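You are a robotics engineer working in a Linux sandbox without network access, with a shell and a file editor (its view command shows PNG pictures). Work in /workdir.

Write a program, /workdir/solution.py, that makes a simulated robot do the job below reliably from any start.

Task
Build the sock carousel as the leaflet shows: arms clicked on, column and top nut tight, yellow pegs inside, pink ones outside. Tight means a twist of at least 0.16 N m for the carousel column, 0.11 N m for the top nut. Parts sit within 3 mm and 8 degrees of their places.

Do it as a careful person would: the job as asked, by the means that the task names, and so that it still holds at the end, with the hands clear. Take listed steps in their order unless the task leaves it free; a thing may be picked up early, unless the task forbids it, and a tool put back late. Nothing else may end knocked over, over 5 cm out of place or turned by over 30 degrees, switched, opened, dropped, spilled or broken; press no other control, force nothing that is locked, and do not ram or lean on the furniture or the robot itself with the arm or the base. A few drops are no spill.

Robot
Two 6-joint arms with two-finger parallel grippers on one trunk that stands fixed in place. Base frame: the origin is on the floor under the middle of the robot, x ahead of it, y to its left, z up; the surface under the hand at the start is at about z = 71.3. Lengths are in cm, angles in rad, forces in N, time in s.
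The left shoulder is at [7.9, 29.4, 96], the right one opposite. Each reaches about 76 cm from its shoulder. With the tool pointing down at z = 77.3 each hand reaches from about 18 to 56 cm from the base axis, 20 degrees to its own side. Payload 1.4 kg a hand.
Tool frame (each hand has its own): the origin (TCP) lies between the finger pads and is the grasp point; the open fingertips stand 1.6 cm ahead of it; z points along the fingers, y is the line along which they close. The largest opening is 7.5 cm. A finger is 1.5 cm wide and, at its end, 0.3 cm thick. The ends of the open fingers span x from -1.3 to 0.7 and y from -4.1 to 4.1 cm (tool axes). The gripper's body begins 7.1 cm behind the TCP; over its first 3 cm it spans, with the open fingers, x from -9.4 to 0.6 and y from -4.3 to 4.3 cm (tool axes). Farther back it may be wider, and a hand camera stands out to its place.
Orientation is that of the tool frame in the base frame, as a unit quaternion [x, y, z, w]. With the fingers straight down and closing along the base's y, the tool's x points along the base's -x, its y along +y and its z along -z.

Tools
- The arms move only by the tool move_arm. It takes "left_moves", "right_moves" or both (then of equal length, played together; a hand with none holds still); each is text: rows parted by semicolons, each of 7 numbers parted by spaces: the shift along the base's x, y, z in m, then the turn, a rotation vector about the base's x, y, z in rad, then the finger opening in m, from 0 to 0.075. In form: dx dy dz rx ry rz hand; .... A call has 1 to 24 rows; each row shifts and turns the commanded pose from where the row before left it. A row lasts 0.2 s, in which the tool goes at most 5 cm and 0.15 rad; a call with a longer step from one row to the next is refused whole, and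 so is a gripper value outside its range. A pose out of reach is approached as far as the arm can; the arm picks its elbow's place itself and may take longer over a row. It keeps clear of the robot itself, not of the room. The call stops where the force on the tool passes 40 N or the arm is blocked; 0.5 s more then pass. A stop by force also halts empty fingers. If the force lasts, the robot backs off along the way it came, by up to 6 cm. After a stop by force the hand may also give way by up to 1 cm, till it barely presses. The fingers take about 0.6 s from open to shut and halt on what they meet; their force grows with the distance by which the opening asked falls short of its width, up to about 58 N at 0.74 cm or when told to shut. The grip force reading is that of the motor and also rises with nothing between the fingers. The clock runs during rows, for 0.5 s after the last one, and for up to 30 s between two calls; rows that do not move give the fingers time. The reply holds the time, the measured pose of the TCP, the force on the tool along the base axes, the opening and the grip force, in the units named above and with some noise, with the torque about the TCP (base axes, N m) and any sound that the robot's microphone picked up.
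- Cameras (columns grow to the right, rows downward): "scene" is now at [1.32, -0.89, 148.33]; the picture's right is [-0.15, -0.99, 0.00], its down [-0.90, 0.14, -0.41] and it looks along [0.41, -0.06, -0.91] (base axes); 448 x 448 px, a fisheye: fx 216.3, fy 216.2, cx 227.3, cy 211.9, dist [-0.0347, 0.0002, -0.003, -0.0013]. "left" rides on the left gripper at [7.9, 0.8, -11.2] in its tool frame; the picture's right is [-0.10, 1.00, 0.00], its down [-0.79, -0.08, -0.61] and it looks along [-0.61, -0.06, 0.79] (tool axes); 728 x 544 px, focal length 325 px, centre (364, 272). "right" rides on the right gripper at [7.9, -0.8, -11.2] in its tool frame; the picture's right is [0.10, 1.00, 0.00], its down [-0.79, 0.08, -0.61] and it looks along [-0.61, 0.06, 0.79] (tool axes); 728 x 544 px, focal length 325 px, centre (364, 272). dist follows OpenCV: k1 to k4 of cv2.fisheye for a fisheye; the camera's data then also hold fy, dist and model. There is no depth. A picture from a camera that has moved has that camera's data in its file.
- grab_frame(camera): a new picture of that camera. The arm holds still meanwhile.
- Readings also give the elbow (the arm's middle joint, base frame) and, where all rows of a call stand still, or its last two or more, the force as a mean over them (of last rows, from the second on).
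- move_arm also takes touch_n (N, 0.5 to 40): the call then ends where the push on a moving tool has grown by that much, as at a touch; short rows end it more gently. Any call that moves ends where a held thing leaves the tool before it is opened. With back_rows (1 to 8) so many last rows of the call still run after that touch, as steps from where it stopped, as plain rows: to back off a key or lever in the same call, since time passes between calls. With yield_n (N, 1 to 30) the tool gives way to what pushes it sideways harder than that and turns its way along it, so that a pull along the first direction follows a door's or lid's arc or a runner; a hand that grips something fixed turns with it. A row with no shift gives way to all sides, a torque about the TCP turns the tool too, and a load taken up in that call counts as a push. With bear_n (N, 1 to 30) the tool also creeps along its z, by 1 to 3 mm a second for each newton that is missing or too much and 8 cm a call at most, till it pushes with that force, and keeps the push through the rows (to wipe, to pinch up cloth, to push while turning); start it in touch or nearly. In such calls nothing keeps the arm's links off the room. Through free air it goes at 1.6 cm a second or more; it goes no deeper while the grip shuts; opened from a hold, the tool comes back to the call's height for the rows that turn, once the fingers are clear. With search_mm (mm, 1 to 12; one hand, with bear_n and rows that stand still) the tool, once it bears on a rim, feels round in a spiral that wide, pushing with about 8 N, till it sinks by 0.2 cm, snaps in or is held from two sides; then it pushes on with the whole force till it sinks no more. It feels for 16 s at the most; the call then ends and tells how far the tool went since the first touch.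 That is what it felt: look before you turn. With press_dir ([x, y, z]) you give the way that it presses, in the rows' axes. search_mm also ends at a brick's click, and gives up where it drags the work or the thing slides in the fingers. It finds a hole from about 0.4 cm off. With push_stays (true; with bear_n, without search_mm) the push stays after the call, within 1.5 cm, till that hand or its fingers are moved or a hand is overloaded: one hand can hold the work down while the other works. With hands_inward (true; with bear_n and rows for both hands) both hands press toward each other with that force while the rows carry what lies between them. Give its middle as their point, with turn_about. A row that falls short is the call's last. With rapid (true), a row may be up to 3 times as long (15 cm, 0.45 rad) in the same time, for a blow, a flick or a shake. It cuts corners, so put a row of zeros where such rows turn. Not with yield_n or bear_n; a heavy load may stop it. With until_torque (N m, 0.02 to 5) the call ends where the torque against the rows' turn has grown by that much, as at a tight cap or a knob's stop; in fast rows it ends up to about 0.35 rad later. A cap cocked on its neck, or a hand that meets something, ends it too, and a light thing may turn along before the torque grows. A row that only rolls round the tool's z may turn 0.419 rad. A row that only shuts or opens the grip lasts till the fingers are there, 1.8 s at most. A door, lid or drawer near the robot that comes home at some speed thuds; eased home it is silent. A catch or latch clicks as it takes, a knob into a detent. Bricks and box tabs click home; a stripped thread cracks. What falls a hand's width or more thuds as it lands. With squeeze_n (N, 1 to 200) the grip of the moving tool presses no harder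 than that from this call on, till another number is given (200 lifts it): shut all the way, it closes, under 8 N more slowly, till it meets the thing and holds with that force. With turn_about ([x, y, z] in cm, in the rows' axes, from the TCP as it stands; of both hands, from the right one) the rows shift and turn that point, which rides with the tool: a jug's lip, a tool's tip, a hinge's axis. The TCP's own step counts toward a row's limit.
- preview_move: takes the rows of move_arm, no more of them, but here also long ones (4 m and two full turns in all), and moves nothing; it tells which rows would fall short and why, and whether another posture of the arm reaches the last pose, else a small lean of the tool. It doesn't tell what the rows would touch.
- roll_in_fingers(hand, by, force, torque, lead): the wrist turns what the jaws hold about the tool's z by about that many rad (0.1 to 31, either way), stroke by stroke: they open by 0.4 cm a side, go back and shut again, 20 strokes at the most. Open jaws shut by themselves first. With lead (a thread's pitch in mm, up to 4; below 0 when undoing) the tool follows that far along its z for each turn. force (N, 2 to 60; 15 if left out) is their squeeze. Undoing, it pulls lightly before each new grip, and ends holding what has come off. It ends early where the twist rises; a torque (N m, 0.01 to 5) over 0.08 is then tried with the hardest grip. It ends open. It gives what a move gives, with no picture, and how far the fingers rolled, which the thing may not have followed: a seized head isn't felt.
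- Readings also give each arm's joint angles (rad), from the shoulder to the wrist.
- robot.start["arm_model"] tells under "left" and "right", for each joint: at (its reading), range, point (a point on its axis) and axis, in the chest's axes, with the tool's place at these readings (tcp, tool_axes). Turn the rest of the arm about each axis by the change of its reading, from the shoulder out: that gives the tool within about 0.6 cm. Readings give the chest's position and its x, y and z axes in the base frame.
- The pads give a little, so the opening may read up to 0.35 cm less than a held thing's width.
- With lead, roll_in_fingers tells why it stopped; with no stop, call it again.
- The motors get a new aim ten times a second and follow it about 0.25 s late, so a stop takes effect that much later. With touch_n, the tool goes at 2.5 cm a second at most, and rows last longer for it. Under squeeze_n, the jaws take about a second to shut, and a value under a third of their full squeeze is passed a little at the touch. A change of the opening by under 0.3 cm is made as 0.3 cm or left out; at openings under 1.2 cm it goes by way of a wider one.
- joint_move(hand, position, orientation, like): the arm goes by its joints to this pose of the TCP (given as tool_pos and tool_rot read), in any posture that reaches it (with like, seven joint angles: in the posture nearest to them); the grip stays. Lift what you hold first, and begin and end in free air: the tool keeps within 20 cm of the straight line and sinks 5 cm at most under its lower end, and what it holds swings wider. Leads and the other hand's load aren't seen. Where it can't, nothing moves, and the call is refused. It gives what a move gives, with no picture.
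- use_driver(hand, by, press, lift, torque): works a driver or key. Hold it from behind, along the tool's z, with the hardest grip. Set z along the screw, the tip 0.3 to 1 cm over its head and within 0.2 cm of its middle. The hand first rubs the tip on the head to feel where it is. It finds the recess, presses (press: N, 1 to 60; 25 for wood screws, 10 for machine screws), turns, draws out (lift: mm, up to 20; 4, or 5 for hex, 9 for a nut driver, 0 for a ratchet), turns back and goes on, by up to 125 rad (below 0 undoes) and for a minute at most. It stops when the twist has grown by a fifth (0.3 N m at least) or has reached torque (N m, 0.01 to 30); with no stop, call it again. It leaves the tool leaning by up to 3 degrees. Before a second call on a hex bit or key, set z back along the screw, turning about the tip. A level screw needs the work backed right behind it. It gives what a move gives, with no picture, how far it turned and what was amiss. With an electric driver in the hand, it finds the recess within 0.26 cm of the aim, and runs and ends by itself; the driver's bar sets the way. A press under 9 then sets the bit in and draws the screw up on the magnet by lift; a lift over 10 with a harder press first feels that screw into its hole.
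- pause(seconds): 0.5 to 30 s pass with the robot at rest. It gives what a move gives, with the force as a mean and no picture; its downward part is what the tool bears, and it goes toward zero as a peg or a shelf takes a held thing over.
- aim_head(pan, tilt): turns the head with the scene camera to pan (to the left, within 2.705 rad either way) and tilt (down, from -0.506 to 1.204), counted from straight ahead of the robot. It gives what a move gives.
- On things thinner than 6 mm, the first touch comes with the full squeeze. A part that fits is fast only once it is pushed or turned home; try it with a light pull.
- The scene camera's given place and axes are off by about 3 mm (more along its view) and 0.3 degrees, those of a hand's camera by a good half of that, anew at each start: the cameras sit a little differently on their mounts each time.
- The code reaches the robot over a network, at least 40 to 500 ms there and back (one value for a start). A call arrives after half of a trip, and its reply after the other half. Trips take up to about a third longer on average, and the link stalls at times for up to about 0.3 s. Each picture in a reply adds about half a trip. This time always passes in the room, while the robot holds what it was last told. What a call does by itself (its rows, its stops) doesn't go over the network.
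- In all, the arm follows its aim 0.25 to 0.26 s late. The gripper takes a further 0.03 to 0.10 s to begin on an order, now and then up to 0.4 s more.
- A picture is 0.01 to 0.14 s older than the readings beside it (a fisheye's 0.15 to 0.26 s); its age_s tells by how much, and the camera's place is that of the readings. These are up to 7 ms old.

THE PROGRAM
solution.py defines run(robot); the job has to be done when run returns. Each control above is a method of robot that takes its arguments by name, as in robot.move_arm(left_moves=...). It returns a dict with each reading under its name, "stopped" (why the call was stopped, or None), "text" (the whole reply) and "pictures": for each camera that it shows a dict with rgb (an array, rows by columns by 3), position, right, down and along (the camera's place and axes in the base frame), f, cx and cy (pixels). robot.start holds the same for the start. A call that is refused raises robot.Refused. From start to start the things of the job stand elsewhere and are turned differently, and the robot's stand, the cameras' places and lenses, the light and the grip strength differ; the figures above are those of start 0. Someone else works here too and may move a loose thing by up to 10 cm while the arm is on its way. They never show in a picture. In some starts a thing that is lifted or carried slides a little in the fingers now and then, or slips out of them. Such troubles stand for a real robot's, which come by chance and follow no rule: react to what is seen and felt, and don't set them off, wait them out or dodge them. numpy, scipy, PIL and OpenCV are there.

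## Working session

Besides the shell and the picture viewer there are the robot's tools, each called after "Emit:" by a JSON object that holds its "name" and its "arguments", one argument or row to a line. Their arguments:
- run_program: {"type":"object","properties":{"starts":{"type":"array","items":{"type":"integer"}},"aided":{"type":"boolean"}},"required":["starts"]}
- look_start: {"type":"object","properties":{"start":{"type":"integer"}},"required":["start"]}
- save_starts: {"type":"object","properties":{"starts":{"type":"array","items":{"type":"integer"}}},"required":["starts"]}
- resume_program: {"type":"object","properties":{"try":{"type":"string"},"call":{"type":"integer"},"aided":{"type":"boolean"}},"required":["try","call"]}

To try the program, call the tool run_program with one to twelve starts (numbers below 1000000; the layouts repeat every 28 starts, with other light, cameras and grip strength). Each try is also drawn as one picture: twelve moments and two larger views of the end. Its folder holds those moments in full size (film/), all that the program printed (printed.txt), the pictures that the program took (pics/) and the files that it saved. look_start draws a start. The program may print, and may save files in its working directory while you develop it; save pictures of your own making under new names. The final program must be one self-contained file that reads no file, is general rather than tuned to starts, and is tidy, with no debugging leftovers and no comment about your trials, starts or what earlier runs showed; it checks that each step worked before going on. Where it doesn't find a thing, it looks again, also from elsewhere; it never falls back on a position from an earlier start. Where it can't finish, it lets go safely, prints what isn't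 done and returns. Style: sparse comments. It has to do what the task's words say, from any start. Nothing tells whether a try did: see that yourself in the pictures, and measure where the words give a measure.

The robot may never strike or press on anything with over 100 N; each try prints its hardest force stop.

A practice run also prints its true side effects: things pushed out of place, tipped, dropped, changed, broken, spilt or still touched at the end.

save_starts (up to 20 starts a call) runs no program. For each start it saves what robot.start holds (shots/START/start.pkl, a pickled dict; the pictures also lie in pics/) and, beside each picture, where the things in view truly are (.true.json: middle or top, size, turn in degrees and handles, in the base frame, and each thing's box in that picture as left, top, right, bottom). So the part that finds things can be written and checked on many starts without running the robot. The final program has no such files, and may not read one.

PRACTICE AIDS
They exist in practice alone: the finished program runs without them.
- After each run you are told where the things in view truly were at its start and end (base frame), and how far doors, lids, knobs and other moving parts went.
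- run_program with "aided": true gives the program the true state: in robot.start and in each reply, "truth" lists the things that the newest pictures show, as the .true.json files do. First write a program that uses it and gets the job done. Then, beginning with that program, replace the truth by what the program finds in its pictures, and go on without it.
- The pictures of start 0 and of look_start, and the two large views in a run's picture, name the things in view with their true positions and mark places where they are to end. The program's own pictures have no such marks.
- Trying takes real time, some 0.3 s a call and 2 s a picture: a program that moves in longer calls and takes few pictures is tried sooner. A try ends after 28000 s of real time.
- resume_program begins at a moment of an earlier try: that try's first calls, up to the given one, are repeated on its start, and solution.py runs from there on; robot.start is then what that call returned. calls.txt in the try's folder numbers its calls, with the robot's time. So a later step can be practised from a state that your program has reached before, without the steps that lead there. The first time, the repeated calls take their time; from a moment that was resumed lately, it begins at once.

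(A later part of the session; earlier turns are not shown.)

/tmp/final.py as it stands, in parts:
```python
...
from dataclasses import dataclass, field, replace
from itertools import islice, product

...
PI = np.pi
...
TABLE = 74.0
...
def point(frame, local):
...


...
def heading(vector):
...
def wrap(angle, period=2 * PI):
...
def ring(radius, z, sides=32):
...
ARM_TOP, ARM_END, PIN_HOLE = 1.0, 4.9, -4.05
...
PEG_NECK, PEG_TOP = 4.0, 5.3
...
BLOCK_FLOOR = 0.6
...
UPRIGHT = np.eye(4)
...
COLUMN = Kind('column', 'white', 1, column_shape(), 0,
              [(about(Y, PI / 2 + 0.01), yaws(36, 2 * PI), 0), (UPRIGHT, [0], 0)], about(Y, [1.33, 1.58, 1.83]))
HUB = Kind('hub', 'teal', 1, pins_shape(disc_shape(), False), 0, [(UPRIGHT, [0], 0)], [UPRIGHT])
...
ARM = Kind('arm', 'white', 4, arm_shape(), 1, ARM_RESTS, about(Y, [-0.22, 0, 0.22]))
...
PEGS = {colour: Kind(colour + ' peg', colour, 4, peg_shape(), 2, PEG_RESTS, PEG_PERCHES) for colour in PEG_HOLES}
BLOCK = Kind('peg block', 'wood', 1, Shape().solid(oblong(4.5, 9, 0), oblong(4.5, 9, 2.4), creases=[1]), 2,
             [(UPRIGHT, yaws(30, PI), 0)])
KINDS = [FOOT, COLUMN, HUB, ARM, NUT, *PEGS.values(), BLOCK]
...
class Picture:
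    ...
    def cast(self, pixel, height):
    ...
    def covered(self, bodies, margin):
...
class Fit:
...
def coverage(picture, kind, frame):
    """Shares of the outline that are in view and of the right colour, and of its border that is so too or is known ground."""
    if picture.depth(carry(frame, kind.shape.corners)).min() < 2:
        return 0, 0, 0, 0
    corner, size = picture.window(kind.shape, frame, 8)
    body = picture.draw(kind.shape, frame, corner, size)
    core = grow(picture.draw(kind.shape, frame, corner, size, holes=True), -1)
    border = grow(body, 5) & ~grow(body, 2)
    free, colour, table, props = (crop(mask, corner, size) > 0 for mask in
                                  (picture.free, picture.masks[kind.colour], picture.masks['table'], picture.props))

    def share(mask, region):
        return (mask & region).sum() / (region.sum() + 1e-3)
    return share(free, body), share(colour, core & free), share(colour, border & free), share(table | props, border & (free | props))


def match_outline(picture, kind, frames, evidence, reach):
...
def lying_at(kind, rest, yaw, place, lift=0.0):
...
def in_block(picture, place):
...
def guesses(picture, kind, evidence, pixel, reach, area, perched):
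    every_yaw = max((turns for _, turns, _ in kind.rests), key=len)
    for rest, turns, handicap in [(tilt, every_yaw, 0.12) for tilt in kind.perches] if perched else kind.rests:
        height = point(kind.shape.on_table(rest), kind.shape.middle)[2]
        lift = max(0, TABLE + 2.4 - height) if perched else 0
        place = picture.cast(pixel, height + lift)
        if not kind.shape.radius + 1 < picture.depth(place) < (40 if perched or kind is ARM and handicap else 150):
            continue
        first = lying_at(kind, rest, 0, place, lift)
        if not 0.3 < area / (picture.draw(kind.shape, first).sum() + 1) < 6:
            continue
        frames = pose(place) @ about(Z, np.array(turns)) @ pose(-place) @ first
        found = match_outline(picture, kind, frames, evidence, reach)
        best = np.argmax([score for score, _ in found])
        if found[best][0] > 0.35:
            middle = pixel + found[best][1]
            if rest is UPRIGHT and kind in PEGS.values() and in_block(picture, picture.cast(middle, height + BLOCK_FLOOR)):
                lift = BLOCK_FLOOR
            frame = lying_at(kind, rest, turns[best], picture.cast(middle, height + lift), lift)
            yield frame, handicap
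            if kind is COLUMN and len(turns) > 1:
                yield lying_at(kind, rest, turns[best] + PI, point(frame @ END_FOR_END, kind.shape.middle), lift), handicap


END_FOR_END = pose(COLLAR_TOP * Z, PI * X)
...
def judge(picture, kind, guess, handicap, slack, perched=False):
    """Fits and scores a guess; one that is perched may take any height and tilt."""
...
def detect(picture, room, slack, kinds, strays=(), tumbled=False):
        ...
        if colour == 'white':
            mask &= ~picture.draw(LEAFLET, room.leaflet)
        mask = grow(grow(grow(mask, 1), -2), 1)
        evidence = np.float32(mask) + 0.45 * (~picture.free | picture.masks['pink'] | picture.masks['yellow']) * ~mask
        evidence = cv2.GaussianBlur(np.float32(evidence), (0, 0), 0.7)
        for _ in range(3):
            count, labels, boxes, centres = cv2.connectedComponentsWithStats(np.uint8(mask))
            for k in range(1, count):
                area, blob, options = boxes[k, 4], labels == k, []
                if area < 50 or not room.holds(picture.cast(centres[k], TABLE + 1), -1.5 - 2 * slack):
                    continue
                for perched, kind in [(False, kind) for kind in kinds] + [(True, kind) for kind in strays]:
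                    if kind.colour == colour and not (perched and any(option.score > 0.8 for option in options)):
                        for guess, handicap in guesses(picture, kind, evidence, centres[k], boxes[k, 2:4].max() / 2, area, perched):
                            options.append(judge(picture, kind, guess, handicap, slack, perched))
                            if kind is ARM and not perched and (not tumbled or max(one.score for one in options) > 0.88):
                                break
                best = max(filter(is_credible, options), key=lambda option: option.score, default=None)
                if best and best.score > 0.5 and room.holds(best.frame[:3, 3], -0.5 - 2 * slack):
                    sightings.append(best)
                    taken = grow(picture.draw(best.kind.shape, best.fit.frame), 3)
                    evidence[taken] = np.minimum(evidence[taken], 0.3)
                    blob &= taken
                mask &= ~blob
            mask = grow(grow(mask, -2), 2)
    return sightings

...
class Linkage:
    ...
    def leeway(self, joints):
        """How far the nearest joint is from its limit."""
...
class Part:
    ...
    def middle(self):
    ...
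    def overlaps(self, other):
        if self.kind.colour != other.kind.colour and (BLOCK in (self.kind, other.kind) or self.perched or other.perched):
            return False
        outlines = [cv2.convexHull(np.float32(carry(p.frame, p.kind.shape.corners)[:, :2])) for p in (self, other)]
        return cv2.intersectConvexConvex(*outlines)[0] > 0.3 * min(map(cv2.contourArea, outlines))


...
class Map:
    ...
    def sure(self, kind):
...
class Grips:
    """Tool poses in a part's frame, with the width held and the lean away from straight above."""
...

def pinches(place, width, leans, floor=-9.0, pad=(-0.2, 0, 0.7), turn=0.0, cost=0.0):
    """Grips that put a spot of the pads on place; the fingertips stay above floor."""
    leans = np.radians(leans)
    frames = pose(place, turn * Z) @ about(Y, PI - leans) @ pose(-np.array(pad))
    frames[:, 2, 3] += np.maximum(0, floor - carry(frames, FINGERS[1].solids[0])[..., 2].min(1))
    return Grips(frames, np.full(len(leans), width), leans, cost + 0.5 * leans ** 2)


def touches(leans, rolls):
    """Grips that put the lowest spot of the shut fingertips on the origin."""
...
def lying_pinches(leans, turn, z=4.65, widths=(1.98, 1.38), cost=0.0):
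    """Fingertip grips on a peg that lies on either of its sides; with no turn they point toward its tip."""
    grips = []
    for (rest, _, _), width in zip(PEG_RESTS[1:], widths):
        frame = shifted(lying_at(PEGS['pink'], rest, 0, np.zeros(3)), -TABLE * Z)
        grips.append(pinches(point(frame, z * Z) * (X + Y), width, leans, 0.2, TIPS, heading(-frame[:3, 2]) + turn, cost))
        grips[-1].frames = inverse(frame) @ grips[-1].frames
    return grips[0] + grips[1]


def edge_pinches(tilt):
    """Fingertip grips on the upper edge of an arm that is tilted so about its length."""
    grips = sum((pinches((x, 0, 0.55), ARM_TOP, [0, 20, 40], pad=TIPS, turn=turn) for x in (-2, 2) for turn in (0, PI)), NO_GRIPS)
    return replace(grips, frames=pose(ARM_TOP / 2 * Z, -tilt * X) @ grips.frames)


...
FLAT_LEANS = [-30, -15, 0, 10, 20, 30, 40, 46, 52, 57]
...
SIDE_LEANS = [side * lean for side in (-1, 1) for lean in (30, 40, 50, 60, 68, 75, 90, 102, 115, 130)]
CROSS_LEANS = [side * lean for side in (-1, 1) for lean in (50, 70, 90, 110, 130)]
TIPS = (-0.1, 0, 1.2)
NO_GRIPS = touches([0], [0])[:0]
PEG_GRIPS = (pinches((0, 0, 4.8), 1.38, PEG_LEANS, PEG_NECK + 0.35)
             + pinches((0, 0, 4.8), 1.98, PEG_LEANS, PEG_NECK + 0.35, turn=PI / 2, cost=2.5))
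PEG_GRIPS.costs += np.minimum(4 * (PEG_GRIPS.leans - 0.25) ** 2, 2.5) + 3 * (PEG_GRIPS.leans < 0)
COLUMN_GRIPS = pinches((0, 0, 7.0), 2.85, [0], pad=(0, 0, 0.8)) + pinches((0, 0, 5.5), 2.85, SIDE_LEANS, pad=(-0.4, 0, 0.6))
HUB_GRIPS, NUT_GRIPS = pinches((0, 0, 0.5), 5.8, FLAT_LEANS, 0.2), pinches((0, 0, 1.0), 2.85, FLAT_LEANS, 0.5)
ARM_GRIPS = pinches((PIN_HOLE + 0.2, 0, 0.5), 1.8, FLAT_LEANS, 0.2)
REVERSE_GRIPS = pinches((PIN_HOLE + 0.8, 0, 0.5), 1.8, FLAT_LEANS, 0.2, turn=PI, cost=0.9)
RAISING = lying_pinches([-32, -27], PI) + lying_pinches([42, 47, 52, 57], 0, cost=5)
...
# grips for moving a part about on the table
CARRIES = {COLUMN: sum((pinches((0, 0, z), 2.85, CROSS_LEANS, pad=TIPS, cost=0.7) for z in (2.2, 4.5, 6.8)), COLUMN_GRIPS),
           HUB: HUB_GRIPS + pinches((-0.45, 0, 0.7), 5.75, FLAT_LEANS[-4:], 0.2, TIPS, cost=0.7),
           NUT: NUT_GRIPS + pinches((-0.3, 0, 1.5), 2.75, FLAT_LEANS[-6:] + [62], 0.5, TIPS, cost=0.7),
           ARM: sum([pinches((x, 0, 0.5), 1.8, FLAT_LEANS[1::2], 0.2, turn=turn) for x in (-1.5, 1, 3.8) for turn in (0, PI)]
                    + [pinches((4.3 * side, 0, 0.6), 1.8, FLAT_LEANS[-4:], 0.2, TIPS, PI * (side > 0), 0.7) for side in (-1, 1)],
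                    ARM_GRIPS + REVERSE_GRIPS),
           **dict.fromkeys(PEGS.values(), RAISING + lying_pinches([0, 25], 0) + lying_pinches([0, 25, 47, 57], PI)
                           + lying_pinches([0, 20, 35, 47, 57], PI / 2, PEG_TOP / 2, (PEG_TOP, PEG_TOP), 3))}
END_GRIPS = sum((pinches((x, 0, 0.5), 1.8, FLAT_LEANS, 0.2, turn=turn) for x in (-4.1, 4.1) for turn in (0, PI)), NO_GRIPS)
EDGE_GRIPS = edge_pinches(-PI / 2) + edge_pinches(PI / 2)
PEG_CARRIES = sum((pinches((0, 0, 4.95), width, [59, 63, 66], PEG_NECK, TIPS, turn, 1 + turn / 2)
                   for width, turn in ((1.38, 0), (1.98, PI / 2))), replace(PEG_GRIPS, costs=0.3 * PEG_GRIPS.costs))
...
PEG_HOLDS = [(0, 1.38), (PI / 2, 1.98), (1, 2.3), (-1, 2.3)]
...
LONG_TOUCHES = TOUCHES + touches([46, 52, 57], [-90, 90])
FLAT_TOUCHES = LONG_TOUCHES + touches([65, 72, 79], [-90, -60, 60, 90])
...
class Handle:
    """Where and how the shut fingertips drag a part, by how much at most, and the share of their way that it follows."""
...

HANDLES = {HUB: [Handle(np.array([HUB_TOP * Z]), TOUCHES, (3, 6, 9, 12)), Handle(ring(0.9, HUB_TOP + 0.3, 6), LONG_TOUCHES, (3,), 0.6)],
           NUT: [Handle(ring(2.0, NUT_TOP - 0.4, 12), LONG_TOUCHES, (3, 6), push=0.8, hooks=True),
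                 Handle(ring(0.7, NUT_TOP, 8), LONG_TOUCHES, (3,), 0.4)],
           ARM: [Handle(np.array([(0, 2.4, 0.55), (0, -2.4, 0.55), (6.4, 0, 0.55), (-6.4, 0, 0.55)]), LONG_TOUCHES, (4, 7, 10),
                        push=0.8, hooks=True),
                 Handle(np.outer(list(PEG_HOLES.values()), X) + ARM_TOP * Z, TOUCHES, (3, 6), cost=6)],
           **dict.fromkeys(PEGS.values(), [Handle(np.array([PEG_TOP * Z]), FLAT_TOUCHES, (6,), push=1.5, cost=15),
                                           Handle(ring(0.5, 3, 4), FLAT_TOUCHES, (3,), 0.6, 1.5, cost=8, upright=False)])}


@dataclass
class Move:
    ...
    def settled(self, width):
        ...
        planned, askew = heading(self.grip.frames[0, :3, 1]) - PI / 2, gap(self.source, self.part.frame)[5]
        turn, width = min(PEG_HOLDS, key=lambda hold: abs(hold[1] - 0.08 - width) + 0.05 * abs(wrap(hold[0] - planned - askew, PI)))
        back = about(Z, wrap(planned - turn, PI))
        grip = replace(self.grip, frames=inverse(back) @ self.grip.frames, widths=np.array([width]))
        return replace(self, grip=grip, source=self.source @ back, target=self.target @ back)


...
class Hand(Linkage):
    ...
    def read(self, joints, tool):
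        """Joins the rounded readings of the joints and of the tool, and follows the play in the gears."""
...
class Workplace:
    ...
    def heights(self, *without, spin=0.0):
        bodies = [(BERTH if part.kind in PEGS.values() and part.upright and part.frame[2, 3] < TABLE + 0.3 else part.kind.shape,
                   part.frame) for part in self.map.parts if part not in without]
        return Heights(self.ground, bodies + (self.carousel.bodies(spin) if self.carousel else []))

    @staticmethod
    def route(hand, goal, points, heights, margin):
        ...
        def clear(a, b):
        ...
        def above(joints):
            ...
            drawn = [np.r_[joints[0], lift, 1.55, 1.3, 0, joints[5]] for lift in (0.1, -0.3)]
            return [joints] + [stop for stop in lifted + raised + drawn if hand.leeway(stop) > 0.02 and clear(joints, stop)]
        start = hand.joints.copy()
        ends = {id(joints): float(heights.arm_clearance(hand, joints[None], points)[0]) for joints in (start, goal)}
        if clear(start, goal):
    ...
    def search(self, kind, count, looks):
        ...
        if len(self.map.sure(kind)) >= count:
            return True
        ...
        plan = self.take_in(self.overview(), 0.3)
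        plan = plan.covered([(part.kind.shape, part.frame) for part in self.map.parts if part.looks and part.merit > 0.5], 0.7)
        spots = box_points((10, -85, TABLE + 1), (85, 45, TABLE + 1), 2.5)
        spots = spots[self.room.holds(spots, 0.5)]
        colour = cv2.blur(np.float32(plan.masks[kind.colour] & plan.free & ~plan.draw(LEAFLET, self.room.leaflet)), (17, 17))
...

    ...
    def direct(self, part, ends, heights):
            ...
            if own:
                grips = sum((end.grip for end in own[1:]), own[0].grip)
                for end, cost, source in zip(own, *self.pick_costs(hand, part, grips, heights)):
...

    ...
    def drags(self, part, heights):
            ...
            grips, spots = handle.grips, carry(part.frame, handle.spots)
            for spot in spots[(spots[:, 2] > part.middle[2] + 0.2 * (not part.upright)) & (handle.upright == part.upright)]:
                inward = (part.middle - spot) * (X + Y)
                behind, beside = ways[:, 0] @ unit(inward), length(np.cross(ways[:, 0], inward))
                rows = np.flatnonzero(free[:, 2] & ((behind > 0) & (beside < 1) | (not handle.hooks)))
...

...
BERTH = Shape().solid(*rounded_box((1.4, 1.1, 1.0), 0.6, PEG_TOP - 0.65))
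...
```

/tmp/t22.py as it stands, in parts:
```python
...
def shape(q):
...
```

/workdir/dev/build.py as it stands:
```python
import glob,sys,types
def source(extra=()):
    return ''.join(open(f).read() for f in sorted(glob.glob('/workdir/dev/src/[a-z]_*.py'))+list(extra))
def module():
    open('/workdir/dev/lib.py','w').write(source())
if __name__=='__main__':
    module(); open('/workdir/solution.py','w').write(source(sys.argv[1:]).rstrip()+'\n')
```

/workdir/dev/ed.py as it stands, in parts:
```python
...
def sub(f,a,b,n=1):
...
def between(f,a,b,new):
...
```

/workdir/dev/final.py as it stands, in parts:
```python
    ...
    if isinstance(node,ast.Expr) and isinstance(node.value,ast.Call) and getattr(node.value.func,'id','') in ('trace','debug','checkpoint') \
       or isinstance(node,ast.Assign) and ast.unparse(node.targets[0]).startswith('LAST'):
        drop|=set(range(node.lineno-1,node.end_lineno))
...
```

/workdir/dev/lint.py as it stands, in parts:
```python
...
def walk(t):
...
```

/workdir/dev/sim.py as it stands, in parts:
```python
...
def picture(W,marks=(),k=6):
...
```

```bash
cd /workdir && cat dev/ed.py; cat > /tmp/e.py <<'EOF'
from ed import *
sub('c_vision',"""    return share(free, body), share(colour, core & free), share(colour, border & free), share(table | props,
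                                                                                              border & (free | props))
""","""    ground = share(table | props, border & (free | props))
    return share(free, body), share(colour, core & free), share(colour, border & free), ground
""")
sub('c_vision',"""            middle = pixel + found[best][1]
            if rest is UPRIGHT and kind in PEGS.values() and in_block(picture,
                                                                      picture.cast(middle, height + BLOCK_FLOOR)):
""","""            middle, standing_peg = pixel + found[best][1], rest is UPRIGHT and kind in PEGS.values()
            if standing_peg and in_block(picture, picture.cast(middle, height + BLOCK_FLOOR)):
""")
sub('c_vision',"""                yield lying_at(kind, rest, turns[best] + PI, point(frame @ END_FOR_END, kind.shape.middle),
                               lift), handicap
""","""                place = point(frame @ END_FOR_END, kind.shape.middle)
                yield lying_at(kind, rest, turns[best] + PI, place, lift), handicap
""")
sub('c_vision',"""                area, blob, options = boxes[k, 4], labels == k, []
""","""                area, reach, blob, options = boxes[k, 4], boxes[k, 2:4].max() / 2, labels == k, []
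""")
sub('c_vision',"""                        for guess, handicap in guesses(picture, kind, evidence, centres[k], boxes[k, 2:4].max() / 2,
                                                       area, perched):
                            options.append(judge(picture, kind, guess, handicap, slack, perched))
                            if kind is ARM and not perched and (not tumbled
                                                                or max(one.score for one in options) > 0.88):
""","""                        for guess, handicap in guesses(picture, kind, evidence, centres[k], reach, area, perched):
                            options.append(judge(picture, kind, guess, handicap, slack, perched))
                            enough = not tumbled or max(option.score for option in options) > 0.88
                            if kind is ARM and not perched and enough:
""")
sub('d_arm',"""        if self.kind.colour != other.kind.colour and (BLOCK in (self.kind, other.kind) or self.perched
                                                      or other.perched):
""","""        stacked = BLOCK in (self.kind, other.kind) or self.perched or other.perched
        if stacked and self.kind.colour != other.kind.colour:
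""")
sub('e_space',"""COLUMN_GRIPS = pinches((0, 0, 7.0), 2.85, [0], pad=(0, 0, 0.8)) + pinches((0, 0, 5.5), 2.85, SIDE_LEANS,
                                                                          pad=(-0.4, 0, 0.6))
""","""COLUMN_GRIPS = (pinches((0, 0, 7.0), 2.85, [0], pad=(0, 0, 0.8))
                + pinches((0, 0, 5.5), 2.85, SIDE_LEANS, pad=(-0.4, 0, 0.6)))
""")
sub('e_space',"""        turn, width = min(PEG_HOLDS, key=lambda hold: abs(hold[1] - 0.08 - width)
                          + 0.05 * abs(wrap(hold[0] - planned - askew, PI)))
""","""        misfits = [abs(across - 0.08 - width) + 0.05 * abs(wrap(turn - planned - askew, PI))
                   for turn, across in PEG_HOLDS]
        turn, width = PEG_HOLDS[np.argmin(misfits)]
""")
sub('e_space',"""HANDLES = {HUB:""","""BESIDE_ARM = np.array([(0, 2.4, 0.55), (0, -2.4, 0.55), (6.4, 0, 0.55), (-6.4, 0, 0.55)])
PEG_HANDLES = [Handle(np.array([PEG_TOP * Z]), FLAT_TOUCHES, (6,), push=1.5, cost=15),
               Handle(ring(0.5, 3, 4), FLAT_TOUCHES, (3,), 0.6, 1.5, cost=8, upright=False)]
HANDLES = {HUB:""")
sub('e_space',"""           ARM: [Handle(np.array([(0, 2.4, 0.55), (0, -2.4, 0.55), (6.4, 0, 0.55), (-6.4, 0, 0.55)]), LONG_TOUCHES,
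                        (4, 7, 10),
                        push=0.8, hooks=True),
""","""           ARM: [Handle(BESIDE_ARM, LONG_TOUCHES, (4, 7, 10), push=0.8, hooks=True),
""")
sub('e_space',"""           **dict.fromkeys(PEGS.values(), [Handle(np.array([PEG_TOP * Z]), FLAT_TOUCHES, (6,), push=1.5, cost=15),
                                           Handle(ring(0.5, 3, 4), FLAT_TOUCHES, (3,), 0.6, 1.5, cost=8,
                                                  upright=False)])}
""","""           **dict.fromkeys(PEGS.values(), PEG_HANDLES)}
""")
sub('e_space',"""        grips.append(pinches(point(frame, z * Z) * (X + Y), width, leans, 0.2, TIPS, heading(-frame[:3, 2]) + turn,
                             cost))
""","""        place, facing = point(frame, z * Z) * (X + Y), heading(-frame[:3, 2]) + turn
        grips.append(pinches(place, width, leans, 0.2, TIPS, facing, cost))
""")
sub('e_space',"""    grips = sum((pinches((x, 0, 0.55), ARM_TOP, [0, 20, 40], pad=TIPS, turn=turn) for x in (-2, 2) for turn in (0, PI)),
                NO_GRIPS)
""","""    grips = joined(pinches((x, 0, 0.55), ARM_TOP, [0, 20, 40], pad=TIPS, turn=turn)
                   for x in (-2, 2) for turn in (0, PI))
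""")
sub('e_space',"""def pinches(place, width,""","""def joined(grips):
    return reduce(Grips.__add__, grips)


def pinches(place, width,""")
sub('a_geom',"""from itertools import""","""from functools import reduce
from itertools import""")
sub('e_space',"""    return grips[0] + grips[1]
""","""    return joined(grips)
""")
sub('e_space',"""NO_GRIPS = touches([0], [0])[:0]
""","")
sub('e_space',"""END_GRIPS = sum((pinches((x, 0, 0.5), 1.8, FLAT_LEANS, 0.2, turn=turn) for x in (-4.1, 4.1) for turn in (0, PI)),
                NO_GRIPS)
""","""END_GRIPS = joined(pinches((x, 0, 0.5), 1.8, FLAT_LEANS, 0.2, turn=turn) for x in (-4.1, 4.1) for turn in (0, PI))
""")
between('e_space',"CARRIES = {COLUMN:","           HUB: HUB_GRIPS + pinches","""CARRIES = {COLUMN: COLUMN_GRIPS + joined(pinches(z * Z, 2.85, CROSS_LEANS, pad=TIPS, cost=0.7)
                                         for z in (2.2, 4.5, 6.8)),
""")
between('e_space',"           ARM: sum([pinches((x, 0, 0.5)","           **dict.fromkeys(PEGS.values(), RAISING","""           ARM: (ARM_GRIPS + REVERSE_GRIPS
                 + joined(pinches((x, 0, 0.5), 1.8, FLAT_LEANS[1::2], 0.2, turn=turn)
                          for x in (-1.5, 1, 3.8) for turn in (0, PI))
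                 + joined(pinches((4.3 * side, 0, 0.6), 1.8, FLAT_LEANS[-4:], 0.2, TIPS, PI * (side > 0), 0.7)
                          for side in (-1, 1))),
""")
sub('g_job',"grips = sum((end.grip for end in own[1:]), own[0].grip)","grips = joined(end.grip for end in own)")
sub('g_job',"""        bodies = [(BERTH if part.kind in PEGS.values() and part.upright
                   and part.frame[2, 3] < TABLE + 0.3 else part.kind.shape,
                   part.frame) for part in self.map.parts if part not in without]
""","""        def bulk(part):
            unsteady = part.kind in PEGS.values() and part.upright and part.frame[2, 3] < TABLE + 0.3
            return BERTH if unsteady else part.kind.shape
        bodies = [(bulk(part), part.frame) for part in self.map.parts if part not in without]
""")
sub('g_job',"""            return [joints] + [stop
                               for stop in lifted + raised + drawn if hand.leeway(stop) > 0.02 and clear(joints, stop)]
""","""            stops = lifted + raised + drawn
            return [joints] + [stop for stop in stops if hand.leeway(stop) > 0.02 and clear(joints, stop)]
""")
sub('g_job',"""            for spot in spots[(spots[:, 2] > part.middle[2]
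                               + 0.2 * (not part.upright)) & (handle.upright == part.upright)]:
""","""            on_top = spots[:, 2] > part.middle[2] + 0.2 * (not part.upright)
            for spot in spots[on_top & (handle.upright == part.upright)]:
""")
sub('g_job',"""        plan = plan.covered([(part.kind.shape, part.frame)
                             for part in self.map.parts if part.looks and part.merit > 0.5], 0.7)
""","""        plan = plan.covered([(other.shape, part.frame) for other in KINDS for part in self.map.sure(other)], 0.7)
""")
EOF
dev/py /tmp/e.py; grep -n NO_GRIPS dev/src/*.py dev/devrun.py dev/xlib.py
python3 - <<'EOF'
import re
p='/workdir/dev/final.py'; s=open(p).read()
s=s.replace("ast.unparse(node.targets[0]).startswith('LAST')","ast.unparse(node.targets[0]).startswith(('LAST','self.force'))")
open(p,'w').write(s)
EOF
dev/go; python3 dev/final.py; python3 dev/lint.py solution.py; python3 -c "import solution"; python3 -m pyflakes solution.py; python3 -m pycodestyle --max-line-length=120 solution.py 2>&1 | head; grep -n "trace\|debug\|checkpoint\|LAST\|open(" solution.py
```

```text
def path(f):
    if '/' in f: return f
    return '/workdir/dev/src/'+f+('' if f.endswith('.py') else '.py')
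def sub(f,a,b,n=1):
    f=path(f)
    s=open(f).read(); assert s.count(a)>=1,(f,a); assert n==0 or s.count(a)==n,(f,a,s.count(a)); open(f,'w').write(s.replace(a,b))
def between(f,a,b,new):
    f=path(f)
    s=open(f).read(); i=s.index(a); j=s.index(b,i) if b else len(s); open(f,'w').write(s[:i]+new+s[j:])
unused top ['run']
lines 2950 max 120 over 120: 0 over 130: 0
python3.13: No module named pycodestyle
python3.13: No module named pyflakes
```

```bash
cd /workdir && cat > /tmp/cmp.py <<'EOF'
import glob,numpy as np,types,sys
def load(name,src):
    m=types.ModuleType(name); sys.modules[name]=m; exec(src,m.__dict__); return m
old=load('old',''.join(open(f).read() for f in sorted(glob.glob('/workdir/dev/src070/[a-z]_*.py'))))
new=load('new',open('/workdir/solution.py').read())
def flat(v):
    if isinstance(v,dict): return [x for k in v for x in flat(v[k])]
    if isinstance(v,(list,tuple)): return [x for k in v for x in flat(k)]
    if isinstance(v,np.ndarray): return list(v.astype(float).ravel())
    if isinstance(v,(int,float,np.floating,bool,np.bool_)): return [float(v)]
    if type(v).__name__ in('Grips','Handle','Fitting','Thread'): return flat(vars(v))
    return []
for k in sorted(set(vars(old))|set(vars(new))):
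    if k.isupper():
        if k not in vars(old) or k not in vars(new): print('only',k); continue
        a,b=flat(vars(old)[k]),flat(vars(new)[k])
        if len(a)!=len(b) or not np.allclose(a,b): print('differs',k)
EOF
python3 /tmp/cmp.py; diff <(cat dev/src070/[a-z]_*.py | python3 -c "
import ast,sys
t=ast.parse(sys.stdin.read())
for n in ast.walk(t):
    if isinstance(n,(ast.FunctionDef,ast.ClassDef,ast.Module)) and ast.get_docstring(n): n.body=n.body[1:] or [ast.Pass()]
print(ast.unparse(t))") <(cat dev/src/[a-z]_*.py | python3 -c "
import ast,sys
t=ast.parse(sys.stdin.read())
for n in ast.walk(t):
    if isinstance(n,(ast.FunctionDef,ast.ClassDef,ast.Module)) and ast.get_docstring(n): n.body=n.body[1:] or [ast.Pass()]
print(ast.unparse(t))") | cut -c1-230
```

```text
only BESIDE_ARM
only LAST
only NO_GRIPS
only PEG_HANDLES
3a4
> from functools import reduce
165c166,167
<     return Shape().solid(ring(2.84, 0, 48), ring(2.9, 0.06, 48), ring(2.9, HUB_TOP - 0.06, 48), ring(2.84, HUB_TOP, 48)).hole(ring(0.53, HUB_TOP, 16)).hole(ring(0.53, 0, 16), -Z)
---
>     levels = (ring(2.84, 0, 48), ring(2.9, 0.06, 48), ring(2.9, HUB_TOP - 0.06, 48), ring(2.84, HUB_TOP, 48))
>     return Shape().solid(*levels).hole(ring(0.53, HUB_TOP, 16)).hole(ring(0.53, 0, 16), -Z)
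413c415,416
<     return (share(free, body), share(colour, core & free), share(colour, border & free), share(table | props, border & (free | props)))
---
>     ground = share(table | props, border & (free | props))
>     return (share(free, body), share(colour, core & free), share(colour, border & free), ground)
473,474c476,477
<             middle = pixel + found[best][1]
<             if rest is UPRIGHT and kind in PEGS.values() and in_block(picture, picture.cast(middle, height + BLOCK_FLOOR)):
---
>             middle, standing_peg = (pixel + found[best][1], rest is UPRIGHT and kind in PEGS.values())
>             if standing_peg and in_block(picture, picture.cast(middle, height + BLOCK_FLOOR)):
479c482,483
<                 yield (lying_at(kind, rest, turns[best] + PI, point(frame @ END_FOR_END, kind.shape.middle), lift), handicap)
---
>                 place = point(frame @ END_FOR_END, kind.shape.middle)
>                 yield (lying_at(kind, rest, turns[best] + PI, place, lift), handicap)
547c551
<                 area, blob, options = (boxes[k, 4], labels == k, [])
---
>                 area, reach, blob, options = (boxes[k, 4], boxes[k, 2:4].max() / 2, labels == k, [])
552c556
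<                         for guess, handicap in guesses(picture, kind, evidence, centres[k], boxes[k, 2:4].max() / 2, area, perched):
---
>                         for guess, handicap in guesses(picture, kind, evidence, centres[k], reach, area, perched):
554c558,559
<                             if kind is ARM and (not perched) and (not tumbled or max((one.score for one in options)) > 0.88):
---
>                             enough = not tumbled or max((option.score for option in options)) > 0.88
>                             if kind is ARM and (not perched) and enough:
682,684d686
<     def read_joints(self, tool):
<         return solve_chain(inverse(self.shoulder) @ tool)
< 
737c739,740
<         if self.kind.colour != other.kind.colour and (BLOCK in (self.kind, other.kind) or self.perched or other.perched):
---
>         stacked = BLOCK in (self.kind, other.kind) or self.perched or other.perched
>         if stacked and self.kind.colour != other.kind.colour:
997c1000,1001
<             allowed &= (np.abs(carry(arm.read_tool(np.nan_to_num(joints)), GUARDED_POINTS)) > TRUNK + [1, 1, 0.5]).any(-1).all(-1)
---
>             guarded = carry(arm.read_tool(np.nan_to_num(joints)), GUARDED_POINTS)
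>             allowed &= (np.abs(guarded) > TRUNK + [1, 1, 0.5]).any(-1).all(-1)
1018a1023,1025
> def joined(grips):
>     return reduce(Grips.__add__, grips)
> 
1037c1044,1045
<         grips.append(pinches(point(frame, z * Z) * (X + Y), width, leans, 0.2, TIPS, heading(-frame[:3, 2]) + turn, cost))
---
>         place, facing = (point(frame, z * Z) * (X + Y), heading(-frame[:3, 2]) + turn)
>         grips.append(pinches(place, width, leans, 0.2, TIPS, facing, cost))
1039c1047
<     return grips[0] + grips[1]
---
>     return joined(grips)
1042c1050
<     grips = sum((pinches((x, 0, 0.55), ARM_TOP, [0, 20, 40], pad=TIPS, turn=turn) for x in (-2, 2) for turn in (0, PI)), NO_GRIPS)
---
>     grips = joined((pinches((x, 0, 0.55), ARM_TOP, [0, 20, 40], pad=TIPS, turn=turn) for x in (-2, 2) for turn in (0, PI)))
1052d1059
< NO_GRIPS = touches([0], [0])[:0]
1061,1062c1068,1069
< CARRIES = {COLUMN: sum((pinches((0, 0, z), 2.85, CROSS_LEANS, pad=TIPS, cost=0.7) for z in (2.2, 4.5, 6.8)), COLUMN_GRIPS), HUB: HUB_GRIPS + pinches((-0.45, 0, 0.7), 5.75, FLAT_LEANS[-4:], 0.2, TIPS, cost=0.7), NUT: NUT_GRIPS + 
< END_GRIPS = sum((pinches((x, 0, 0.5), 1.8, FLAT_LEANS, 0.2, turn=turn) for x in (-4.1, 4.1) for turn in (0, PI)), NO_GRIPS)
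---
> CARRIES = {COLUMN: COLUMN_GRIPS + joined((pinches(z * Z, 2.85, CROSS_LEANS, pad=TIPS, cost=0.7) for z in (2.2, 4.5, 6.8))), HUB: HUB_GRIPS + pinches((-0.45, 0, 0.7), 5.75, FLAT_LEANS[-4:], 0.2, TIPS, cost=0.7), NUT: NUT_GRIPS + 
> END_GRIPS = joined((pinches((x, 0, 0.5), 1.8, FLAT_LEANS, 0.2, turn=turn) for x in (-4.1, 4.1) for turn in (0, PI)))
1081c1088,1090
< HANDLES = {HUB: [Handle(np.array([HUB_TOP * Z]), TOUCHES, (3, 6, 9, 12)), Handle(ring(0.9, HUB_TOP + 0.3, 6), LONG_TOUCHES, (3,), 0.6)], NUT: [Handle(ring(2.0, NUT_TOP - 0.4, 12), LONG_TOUCHES, (3, 6), push=0.8, hooks=True), Han
---
> BESIDE_ARM = np.array([(0, 2.4, 0.55), (0, -2.4, 0.55), (6.4, 0, 0.55), (-6.4, 0, 0.55)])
> PEG_HANDLES = [Handle(np.array([PEG_TOP * Z]), FLAT_TOUCHES, (6,), push=1.5, cost=15), Handle(ring(0.5, 3, 4), FLAT_TOUCHES, (3,), 0.6, 1.5, cost=8, upright=False)]
> HANDLES = {HUB: [Handle(np.array([HUB_TOP * Z]), TOUCHES, (3, 6, 9, 12)), Handle(ring(0.9, HUB_TOP + 0.3, 6), LONG_TOUCHES, (3,), 0.6)], NUT: [Handle(ring(2.0, NUT_TOP - 0.4, 12), LONG_TOUCHES, (3, 6), push=0.8, hooks=True), Han
1101c1110,1111
<         turn, width = min(PEG_HOLDS, key=lambda hold: abs(hold[1] - 0.08 - width) + 0.05 * abs(wrap(hold[0] - planned - askew, PI)))
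---
>         misfits = [abs(across - 0.08 - width) + 0.05 * abs(wrap(turn - planned - askew, PI)) for turn, across in PEG_HOLDS]
>         turn, width = PEG_HOLDS[np.argmin(misfits)]
1315c1325
<             self.note(self.robot.joint_move(hand=self.name, position=list(tool[:3, 3]), like=list(self.to_reading(self.aim)), orientation=list(Rotation.from_matrix(tool[:3, :3]).as_quat())))
---
>             self.note(self.robot.joint_move(hand=self.name, position=list(tool[:3, 3]), orientation=list(Rotation.from_matrix(tool[:3, :3]).as_quat()), like=list(self.to_reading(self.aim))))
1350c1360,1364
<         bodies = [(BERTH if part.kind in PEGS.values() and part.upright and (part.frame[2, 3] < TABLE + 0.3) else part.kind.shape, part.frame) for part in self.map.parts if part not in without]
---
> 
>         def bulk(part):
>             unsteady = part.kind in PEGS.values() and part.upright and (part.frame[2, 3] < TABLE + 0.3)
>             return BERTH if unsteady else part.kind.shape
>         bodies = [(bulk(part), part.frame) for part in self.map.parts if part not in without]
1366c1380,1381
<             return [joints] + [stop for stop in lifted + raised + drawn if hand.leeway(stop) > 0.02 and clear(joints, stop)]
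---
>             stops = lifted + raised + drawn
>             return [joints] + [stop for stop in stops if hand.leeway(stop) > 0.02 and clear(joints, stop)]
1413c1428,1429
<         stops = next(filter(None, (self.route(hand, goal, points, heights, margin) for margin in (2.0, 1.0, 0.6))), None)
---
>         routes = (self.route(hand, goal, points, heights, margin) for margin in (2.0, 1.0, 0.6))
>         stops = next(filter(None, routes), None)
1476c1492
<         plan = plan.covered([(part.kind.shape, part.frame) for part in self.map.parts if part.looks and part.merit > 0.5], 0.7)
---
>         plan = plan.covered([(other.shape, part.frame) for other in KINDS for part in self.map.sure(other)], 0.7)
1479,1480c1495,1496
<         colour = cv2.blur(np.float32(plan.masks[kind.colour] & plan.free & ~plan.draw(LEAFLET, self.room.leaflet)), (17, 17))
<         weights = 0.004 + colour[plan.index(spots)]
---
>         colour = plan.masks[kind.colour] & plan.free & ~plan.draw(LEAFLET, self.room.leaflet)
>         weights = 0.004 + cv2.blur(np.float32(colour), (17, 17))[plan.index(spots)]
1484c1500,1501
<             weights += 0.3 * (part not in self.map.sure(kind)) * np.exp(-(length((spots - part.middle)[:, :2]) / 3) ** 2)
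---
>             if part not in self.map.sure(kind):
>                 weights += 0.3 * np.exp(-(length((spots - part.middle)[:, :2]) / 3) ** 2)
1502c1519,1520
<         guess = 0.04 / np.maximum(leeway, 0.001) + 0.1 * (joints[..., 0, 4:] ** 2).sum(-1) + 0.1 / (joints[..., 2].min(-1) - 0.3) ** 2
---
>         guess = 0.04 / np.maximum(leeway, 0.001) + 0.1 * (joints[..., 0, 4:] ** 2).sum(-1)
>         guess += 0.1 / (joints[..., 2].min(-1) - 0.3) ** 2
1543c1561,1562
<                 for yaw in yaws(1 if upright and kind in (COLUMN, HUB, NUT) else 12, 2 * PI)[:6 if upright and kind.fold == 2 else 12]:
---
>                 turns = yaws(1 if upright and kind in (COLUMN, HUB, NUT) else 12, 2 * PI)
>                 for yaw in turns[:6 if upright and kind.fold == 2 else 12]:
1550c1569,1570
<         sources, levels = (variants(part.kind, part.frame), np.round(point(grips.frames, 0.9 * Z)[:, 2]) * (not part.upright))
---
>         sources = variants(part.kind, part.frame)
>         levels = np.round(point(grips.frames, 0.9 * Z)[:, 2]) * (not part.upright)
1567c1587
<                 grips = sum((end.grip for end in own[1:]), own[0].grip)
---
>                 grips = joined((end.grip for end in own))
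1579a1600,1602
>     def grip_cost(self, part, heights):
>         return min((costs[0] for _, _, costs, _ in self.holds_on(part, heights)), default=FAR)
> 
1610c1633,1634
<             for spot in spots[(spots[:, 2] > part.middle[2] + 0.2 * (not part.upright)) & (handle.upright == part.upright)]:
---
>             on_top = spots[:, 2] > part.middle[2] + 0.2 * (not part.upright)
>             for spot in spots[on_top & (handle.upright == part.upright)]:
1639,1640c1663,1665
<         heights = Heights(self.ground, [(ENVELOPE, self.carousel.frame)] + [(BLOCK.shape, block.frame) for block in self.map.of(BLOCK)])
<         return lambda frame: min((costs[0] for _, _, costs, _ in self.holds_on(replace(part, frame=frame), heights)), default=FAR)
---
>         blocks = [(BLOCK.shape, block.frame) for block in self.map.of(BLOCK)]
>         heights = Heights(self.ground, [(ENVELOPE, self.carousel.frame)] + blocks)
>         return lambda frame: self.grip_cost(replace(part, frame=frame), heights)
1689a1715,1717
> def best_fit(fits):
>     return max(fits, key=lambda result: result.met)
> 
1697c1725
<     return max((fit([picture], ARM.shape, trial, prior, reaches=(4, 3, 2, 2)) for trial in trials + [guess]), key=lambda result: result.met)
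---
>     return best_fit((fit([picture], ARM.shape, trial, prior, reaches=(4, 3, 2, 2)) for trial in trials + [guess]))
1776c1804
<         best = max((fit_from(frame) for _, frame in sorted(trials, key=lambda trial: -trial[0])[:4]), key=lambda one: one.met)
---
>         best = best_fit((fit_from(frame) for _, frame in sorted(trials, key=lambda trial: -trial[0])[:4]))
1789c1817
<             stem = max(stem, *(self.fit_stem(picture, *pair) for pair in product(shapes, guesses)), key=lambda result: result.met)
---
>             stem = best_fit([stem] + [self.fit_stem(picture, *pair) for pair in product(shapes, guesses)])
1795c1823
<             rotor = max((self.fit_rotor(picture, each, turn, 0.1 if found else 0.5) for each in feet), key=lambda result: result.met)
---
>             rotor = best_fit((self.fit_rotor(picture, each, turn, 0.1 if found else 0.5) for each in feet))
1917c1945,1946
<         others = [(shape, frame) for shape, frame in others + [(CHEST, UPRIGHT), (LEAFLET, self.room.leaflet)] + self.carousel.pieces() if shape.hides(carry(inverse(frame), corners), point(inverse(frame), picture.eye)).any()]
---
>         others += [(CHEST, UPRIGHT), (LEAFLET, self.room.leaflet)] + self.carousel.pieces()
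>         others = [(shape, frame) for shape, frame in others if shape.hides(carry(inverse(frame), corners), point(inverse(frame), picture.eye)).any()]
1921c1950,1951
<             sighting = max(sighting, judge(scene, kind, snap(scene, kind, guess, 1.5), 0, 0.2), key=lambda one: one.fit.met)
---
>             nearby = judge(scene, kind, snap(scene, kind, guess, 1.5), 0, 0.2)
>             sighting = max(sighting, nearby, key=lambda one: one.fit.met)
2070c2100,2101
<             if sunk > (0.12 if is_peg else 0.3) and self.take_home(hand, index, shifted(slot, error), sunk > 0.3 or dips > 2):
---
>             entered = sunk > (0.12 if is_peg else 0.3)
>             if entered and self.take_home(hand, index, shifted(slot, error), sunk > 0.3 or dips > 2):
2234c2265,2266
<             self.travel(hand, hand.joints_for(tool_pose(point(carousel.frame @ knob, 5 * Z), facing, 0, -SWEEP)), opening)
---
>             above = tool_pose(point(carousel.frame @ knob, 5 * Z), facing, 0, -SWEEP)
>             self.travel(hand, hand.joints_for(above), opening)
2258c2290,2291
<         swept = carry(self.carousel.frame, ring(6.6, 0.2, 90)) + np.linspace(0.2, 1, 9)[:, None, None, None] * ways[:, None]
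---
>         rim = carry(self.carousel.frame, ring(6.6, 0.2, 90))
>         swept = rim + np.linspace(0.2, 1, 9)[:, None, None, None] * ways[:, None]
2289c2322,2323
<             joints = hand.joints_for(tool @ about(Z, rolls)[:, None] @ pose(0.8 * Z) @ about(Y, -0.015 * np.arange(12)) @ pose(-0.8 * Z))
---
>             swivels = pose(0.8 * Z) @ about(Y, -0.015 * np.arange(12)) @ pose(-0.8 * Z)
>             joints = hand.joints_for(tool @ about(Z, rolls)[:, None] @ swivels)
2433,2434c2467,2468
<         carousel, best = (self.carousel, {})
<         spun = carousel.spun
---
>         carousel, fitting, best = (self.carousel, FITTINGS[kind], {})
>         spun, rise = (carousel.spun, max(4, fitting.hover + 0.4))
2437,2438c2471,2472
<             heights = self.heights()
<             goals = np.array([variants(kind, shifted(carousel.slot(kind, index), FITTINGS[kind].rest * Z)) for index in free])
---
>             heights, fee = (self.heights(), (SPIN + 0.2 * abs(angle)) * bool(angle))
>             goals = np.array([variants(kind, shifted(carousel.slot(kind, index), fitting.rest * Z)) for index in free])
2440,2441c2474,2475
<                 costs, targets = self.access(hand, goals.reshape(-1, 4, 4), grips, heights, False, max(4, FITTINGS[kind].hover + 0.4))
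<                 costs += grips.costs + (SPIN + 0.2 * abs(angle)) * bool(angle) + self.doubt * self.random.random(len(costs))
---
>                 costs, targets = self.access(hand, goals.reshape(-1, 4, 4), grips, heights, False, rise)
>                 costs += grips.costs + fee + self.doubt * self.random.random(len(costs))
2471,2472c2505,2506
<         moves = sorted((move for part in parts for move in self.direct(part, ends, parts[part])), key=lambda move: move.cost)
<         moves = list(islice((move for move in moves if any(self.direct(move.part, [move], self.heights(move.part, spin=move.spin)))), 1))
---
>         options = (move for part in parts for move in self.direct(part, ends, parts[part]))
>         moves = list(islice((move for move in sorted(options, key=lambda option: option.cost) if any(self.direct(move.part, [move], self.heights(move.part, spin=move.spin)))), 1))
2497c2531
<             return min((costs[0] for _, _, costs, _ in self.holds_on(part, self.heights(part, spin=spin))), default=FAR)
---
>             return self.grip_cost(part, self.heights(part, spin=spin))
2521c2555,2556
<                 for cost, grip in zip(self.access(hand, frame[None], STRADDLES, heights, False)[0] + STRADDLES.costs, STRADDLES.frames):
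---
>                 costs = self.access(hand, frame[None], STRADDLES, heights, False)[0] + STRADDLES.costs
>                 for cost, grip in zip(costs, STRADDLES.frames):
```

```bash
cd /workdir && python3 dev/final.py && cp solution.py dev/final071.py && rm -rf dev/src071 && cp -r dev/src dev/src071 && tail -12 solution.py
```

```text
        return slot


def run(robot):
    builder = None
    try:
        builder = Builder(robot)
        builder.build()
    except (Trouble, ValueError, robot.Refused) as trouble:
        print('Stopped: %s. Not done: %s.' % (trouble, builder.give_up() if builder else 'everything'))
    else:
        print('Not seen to sit home: %s.' % ', '.join(builder.unseen) if builder.unseen else 'The carousel is built.')
```

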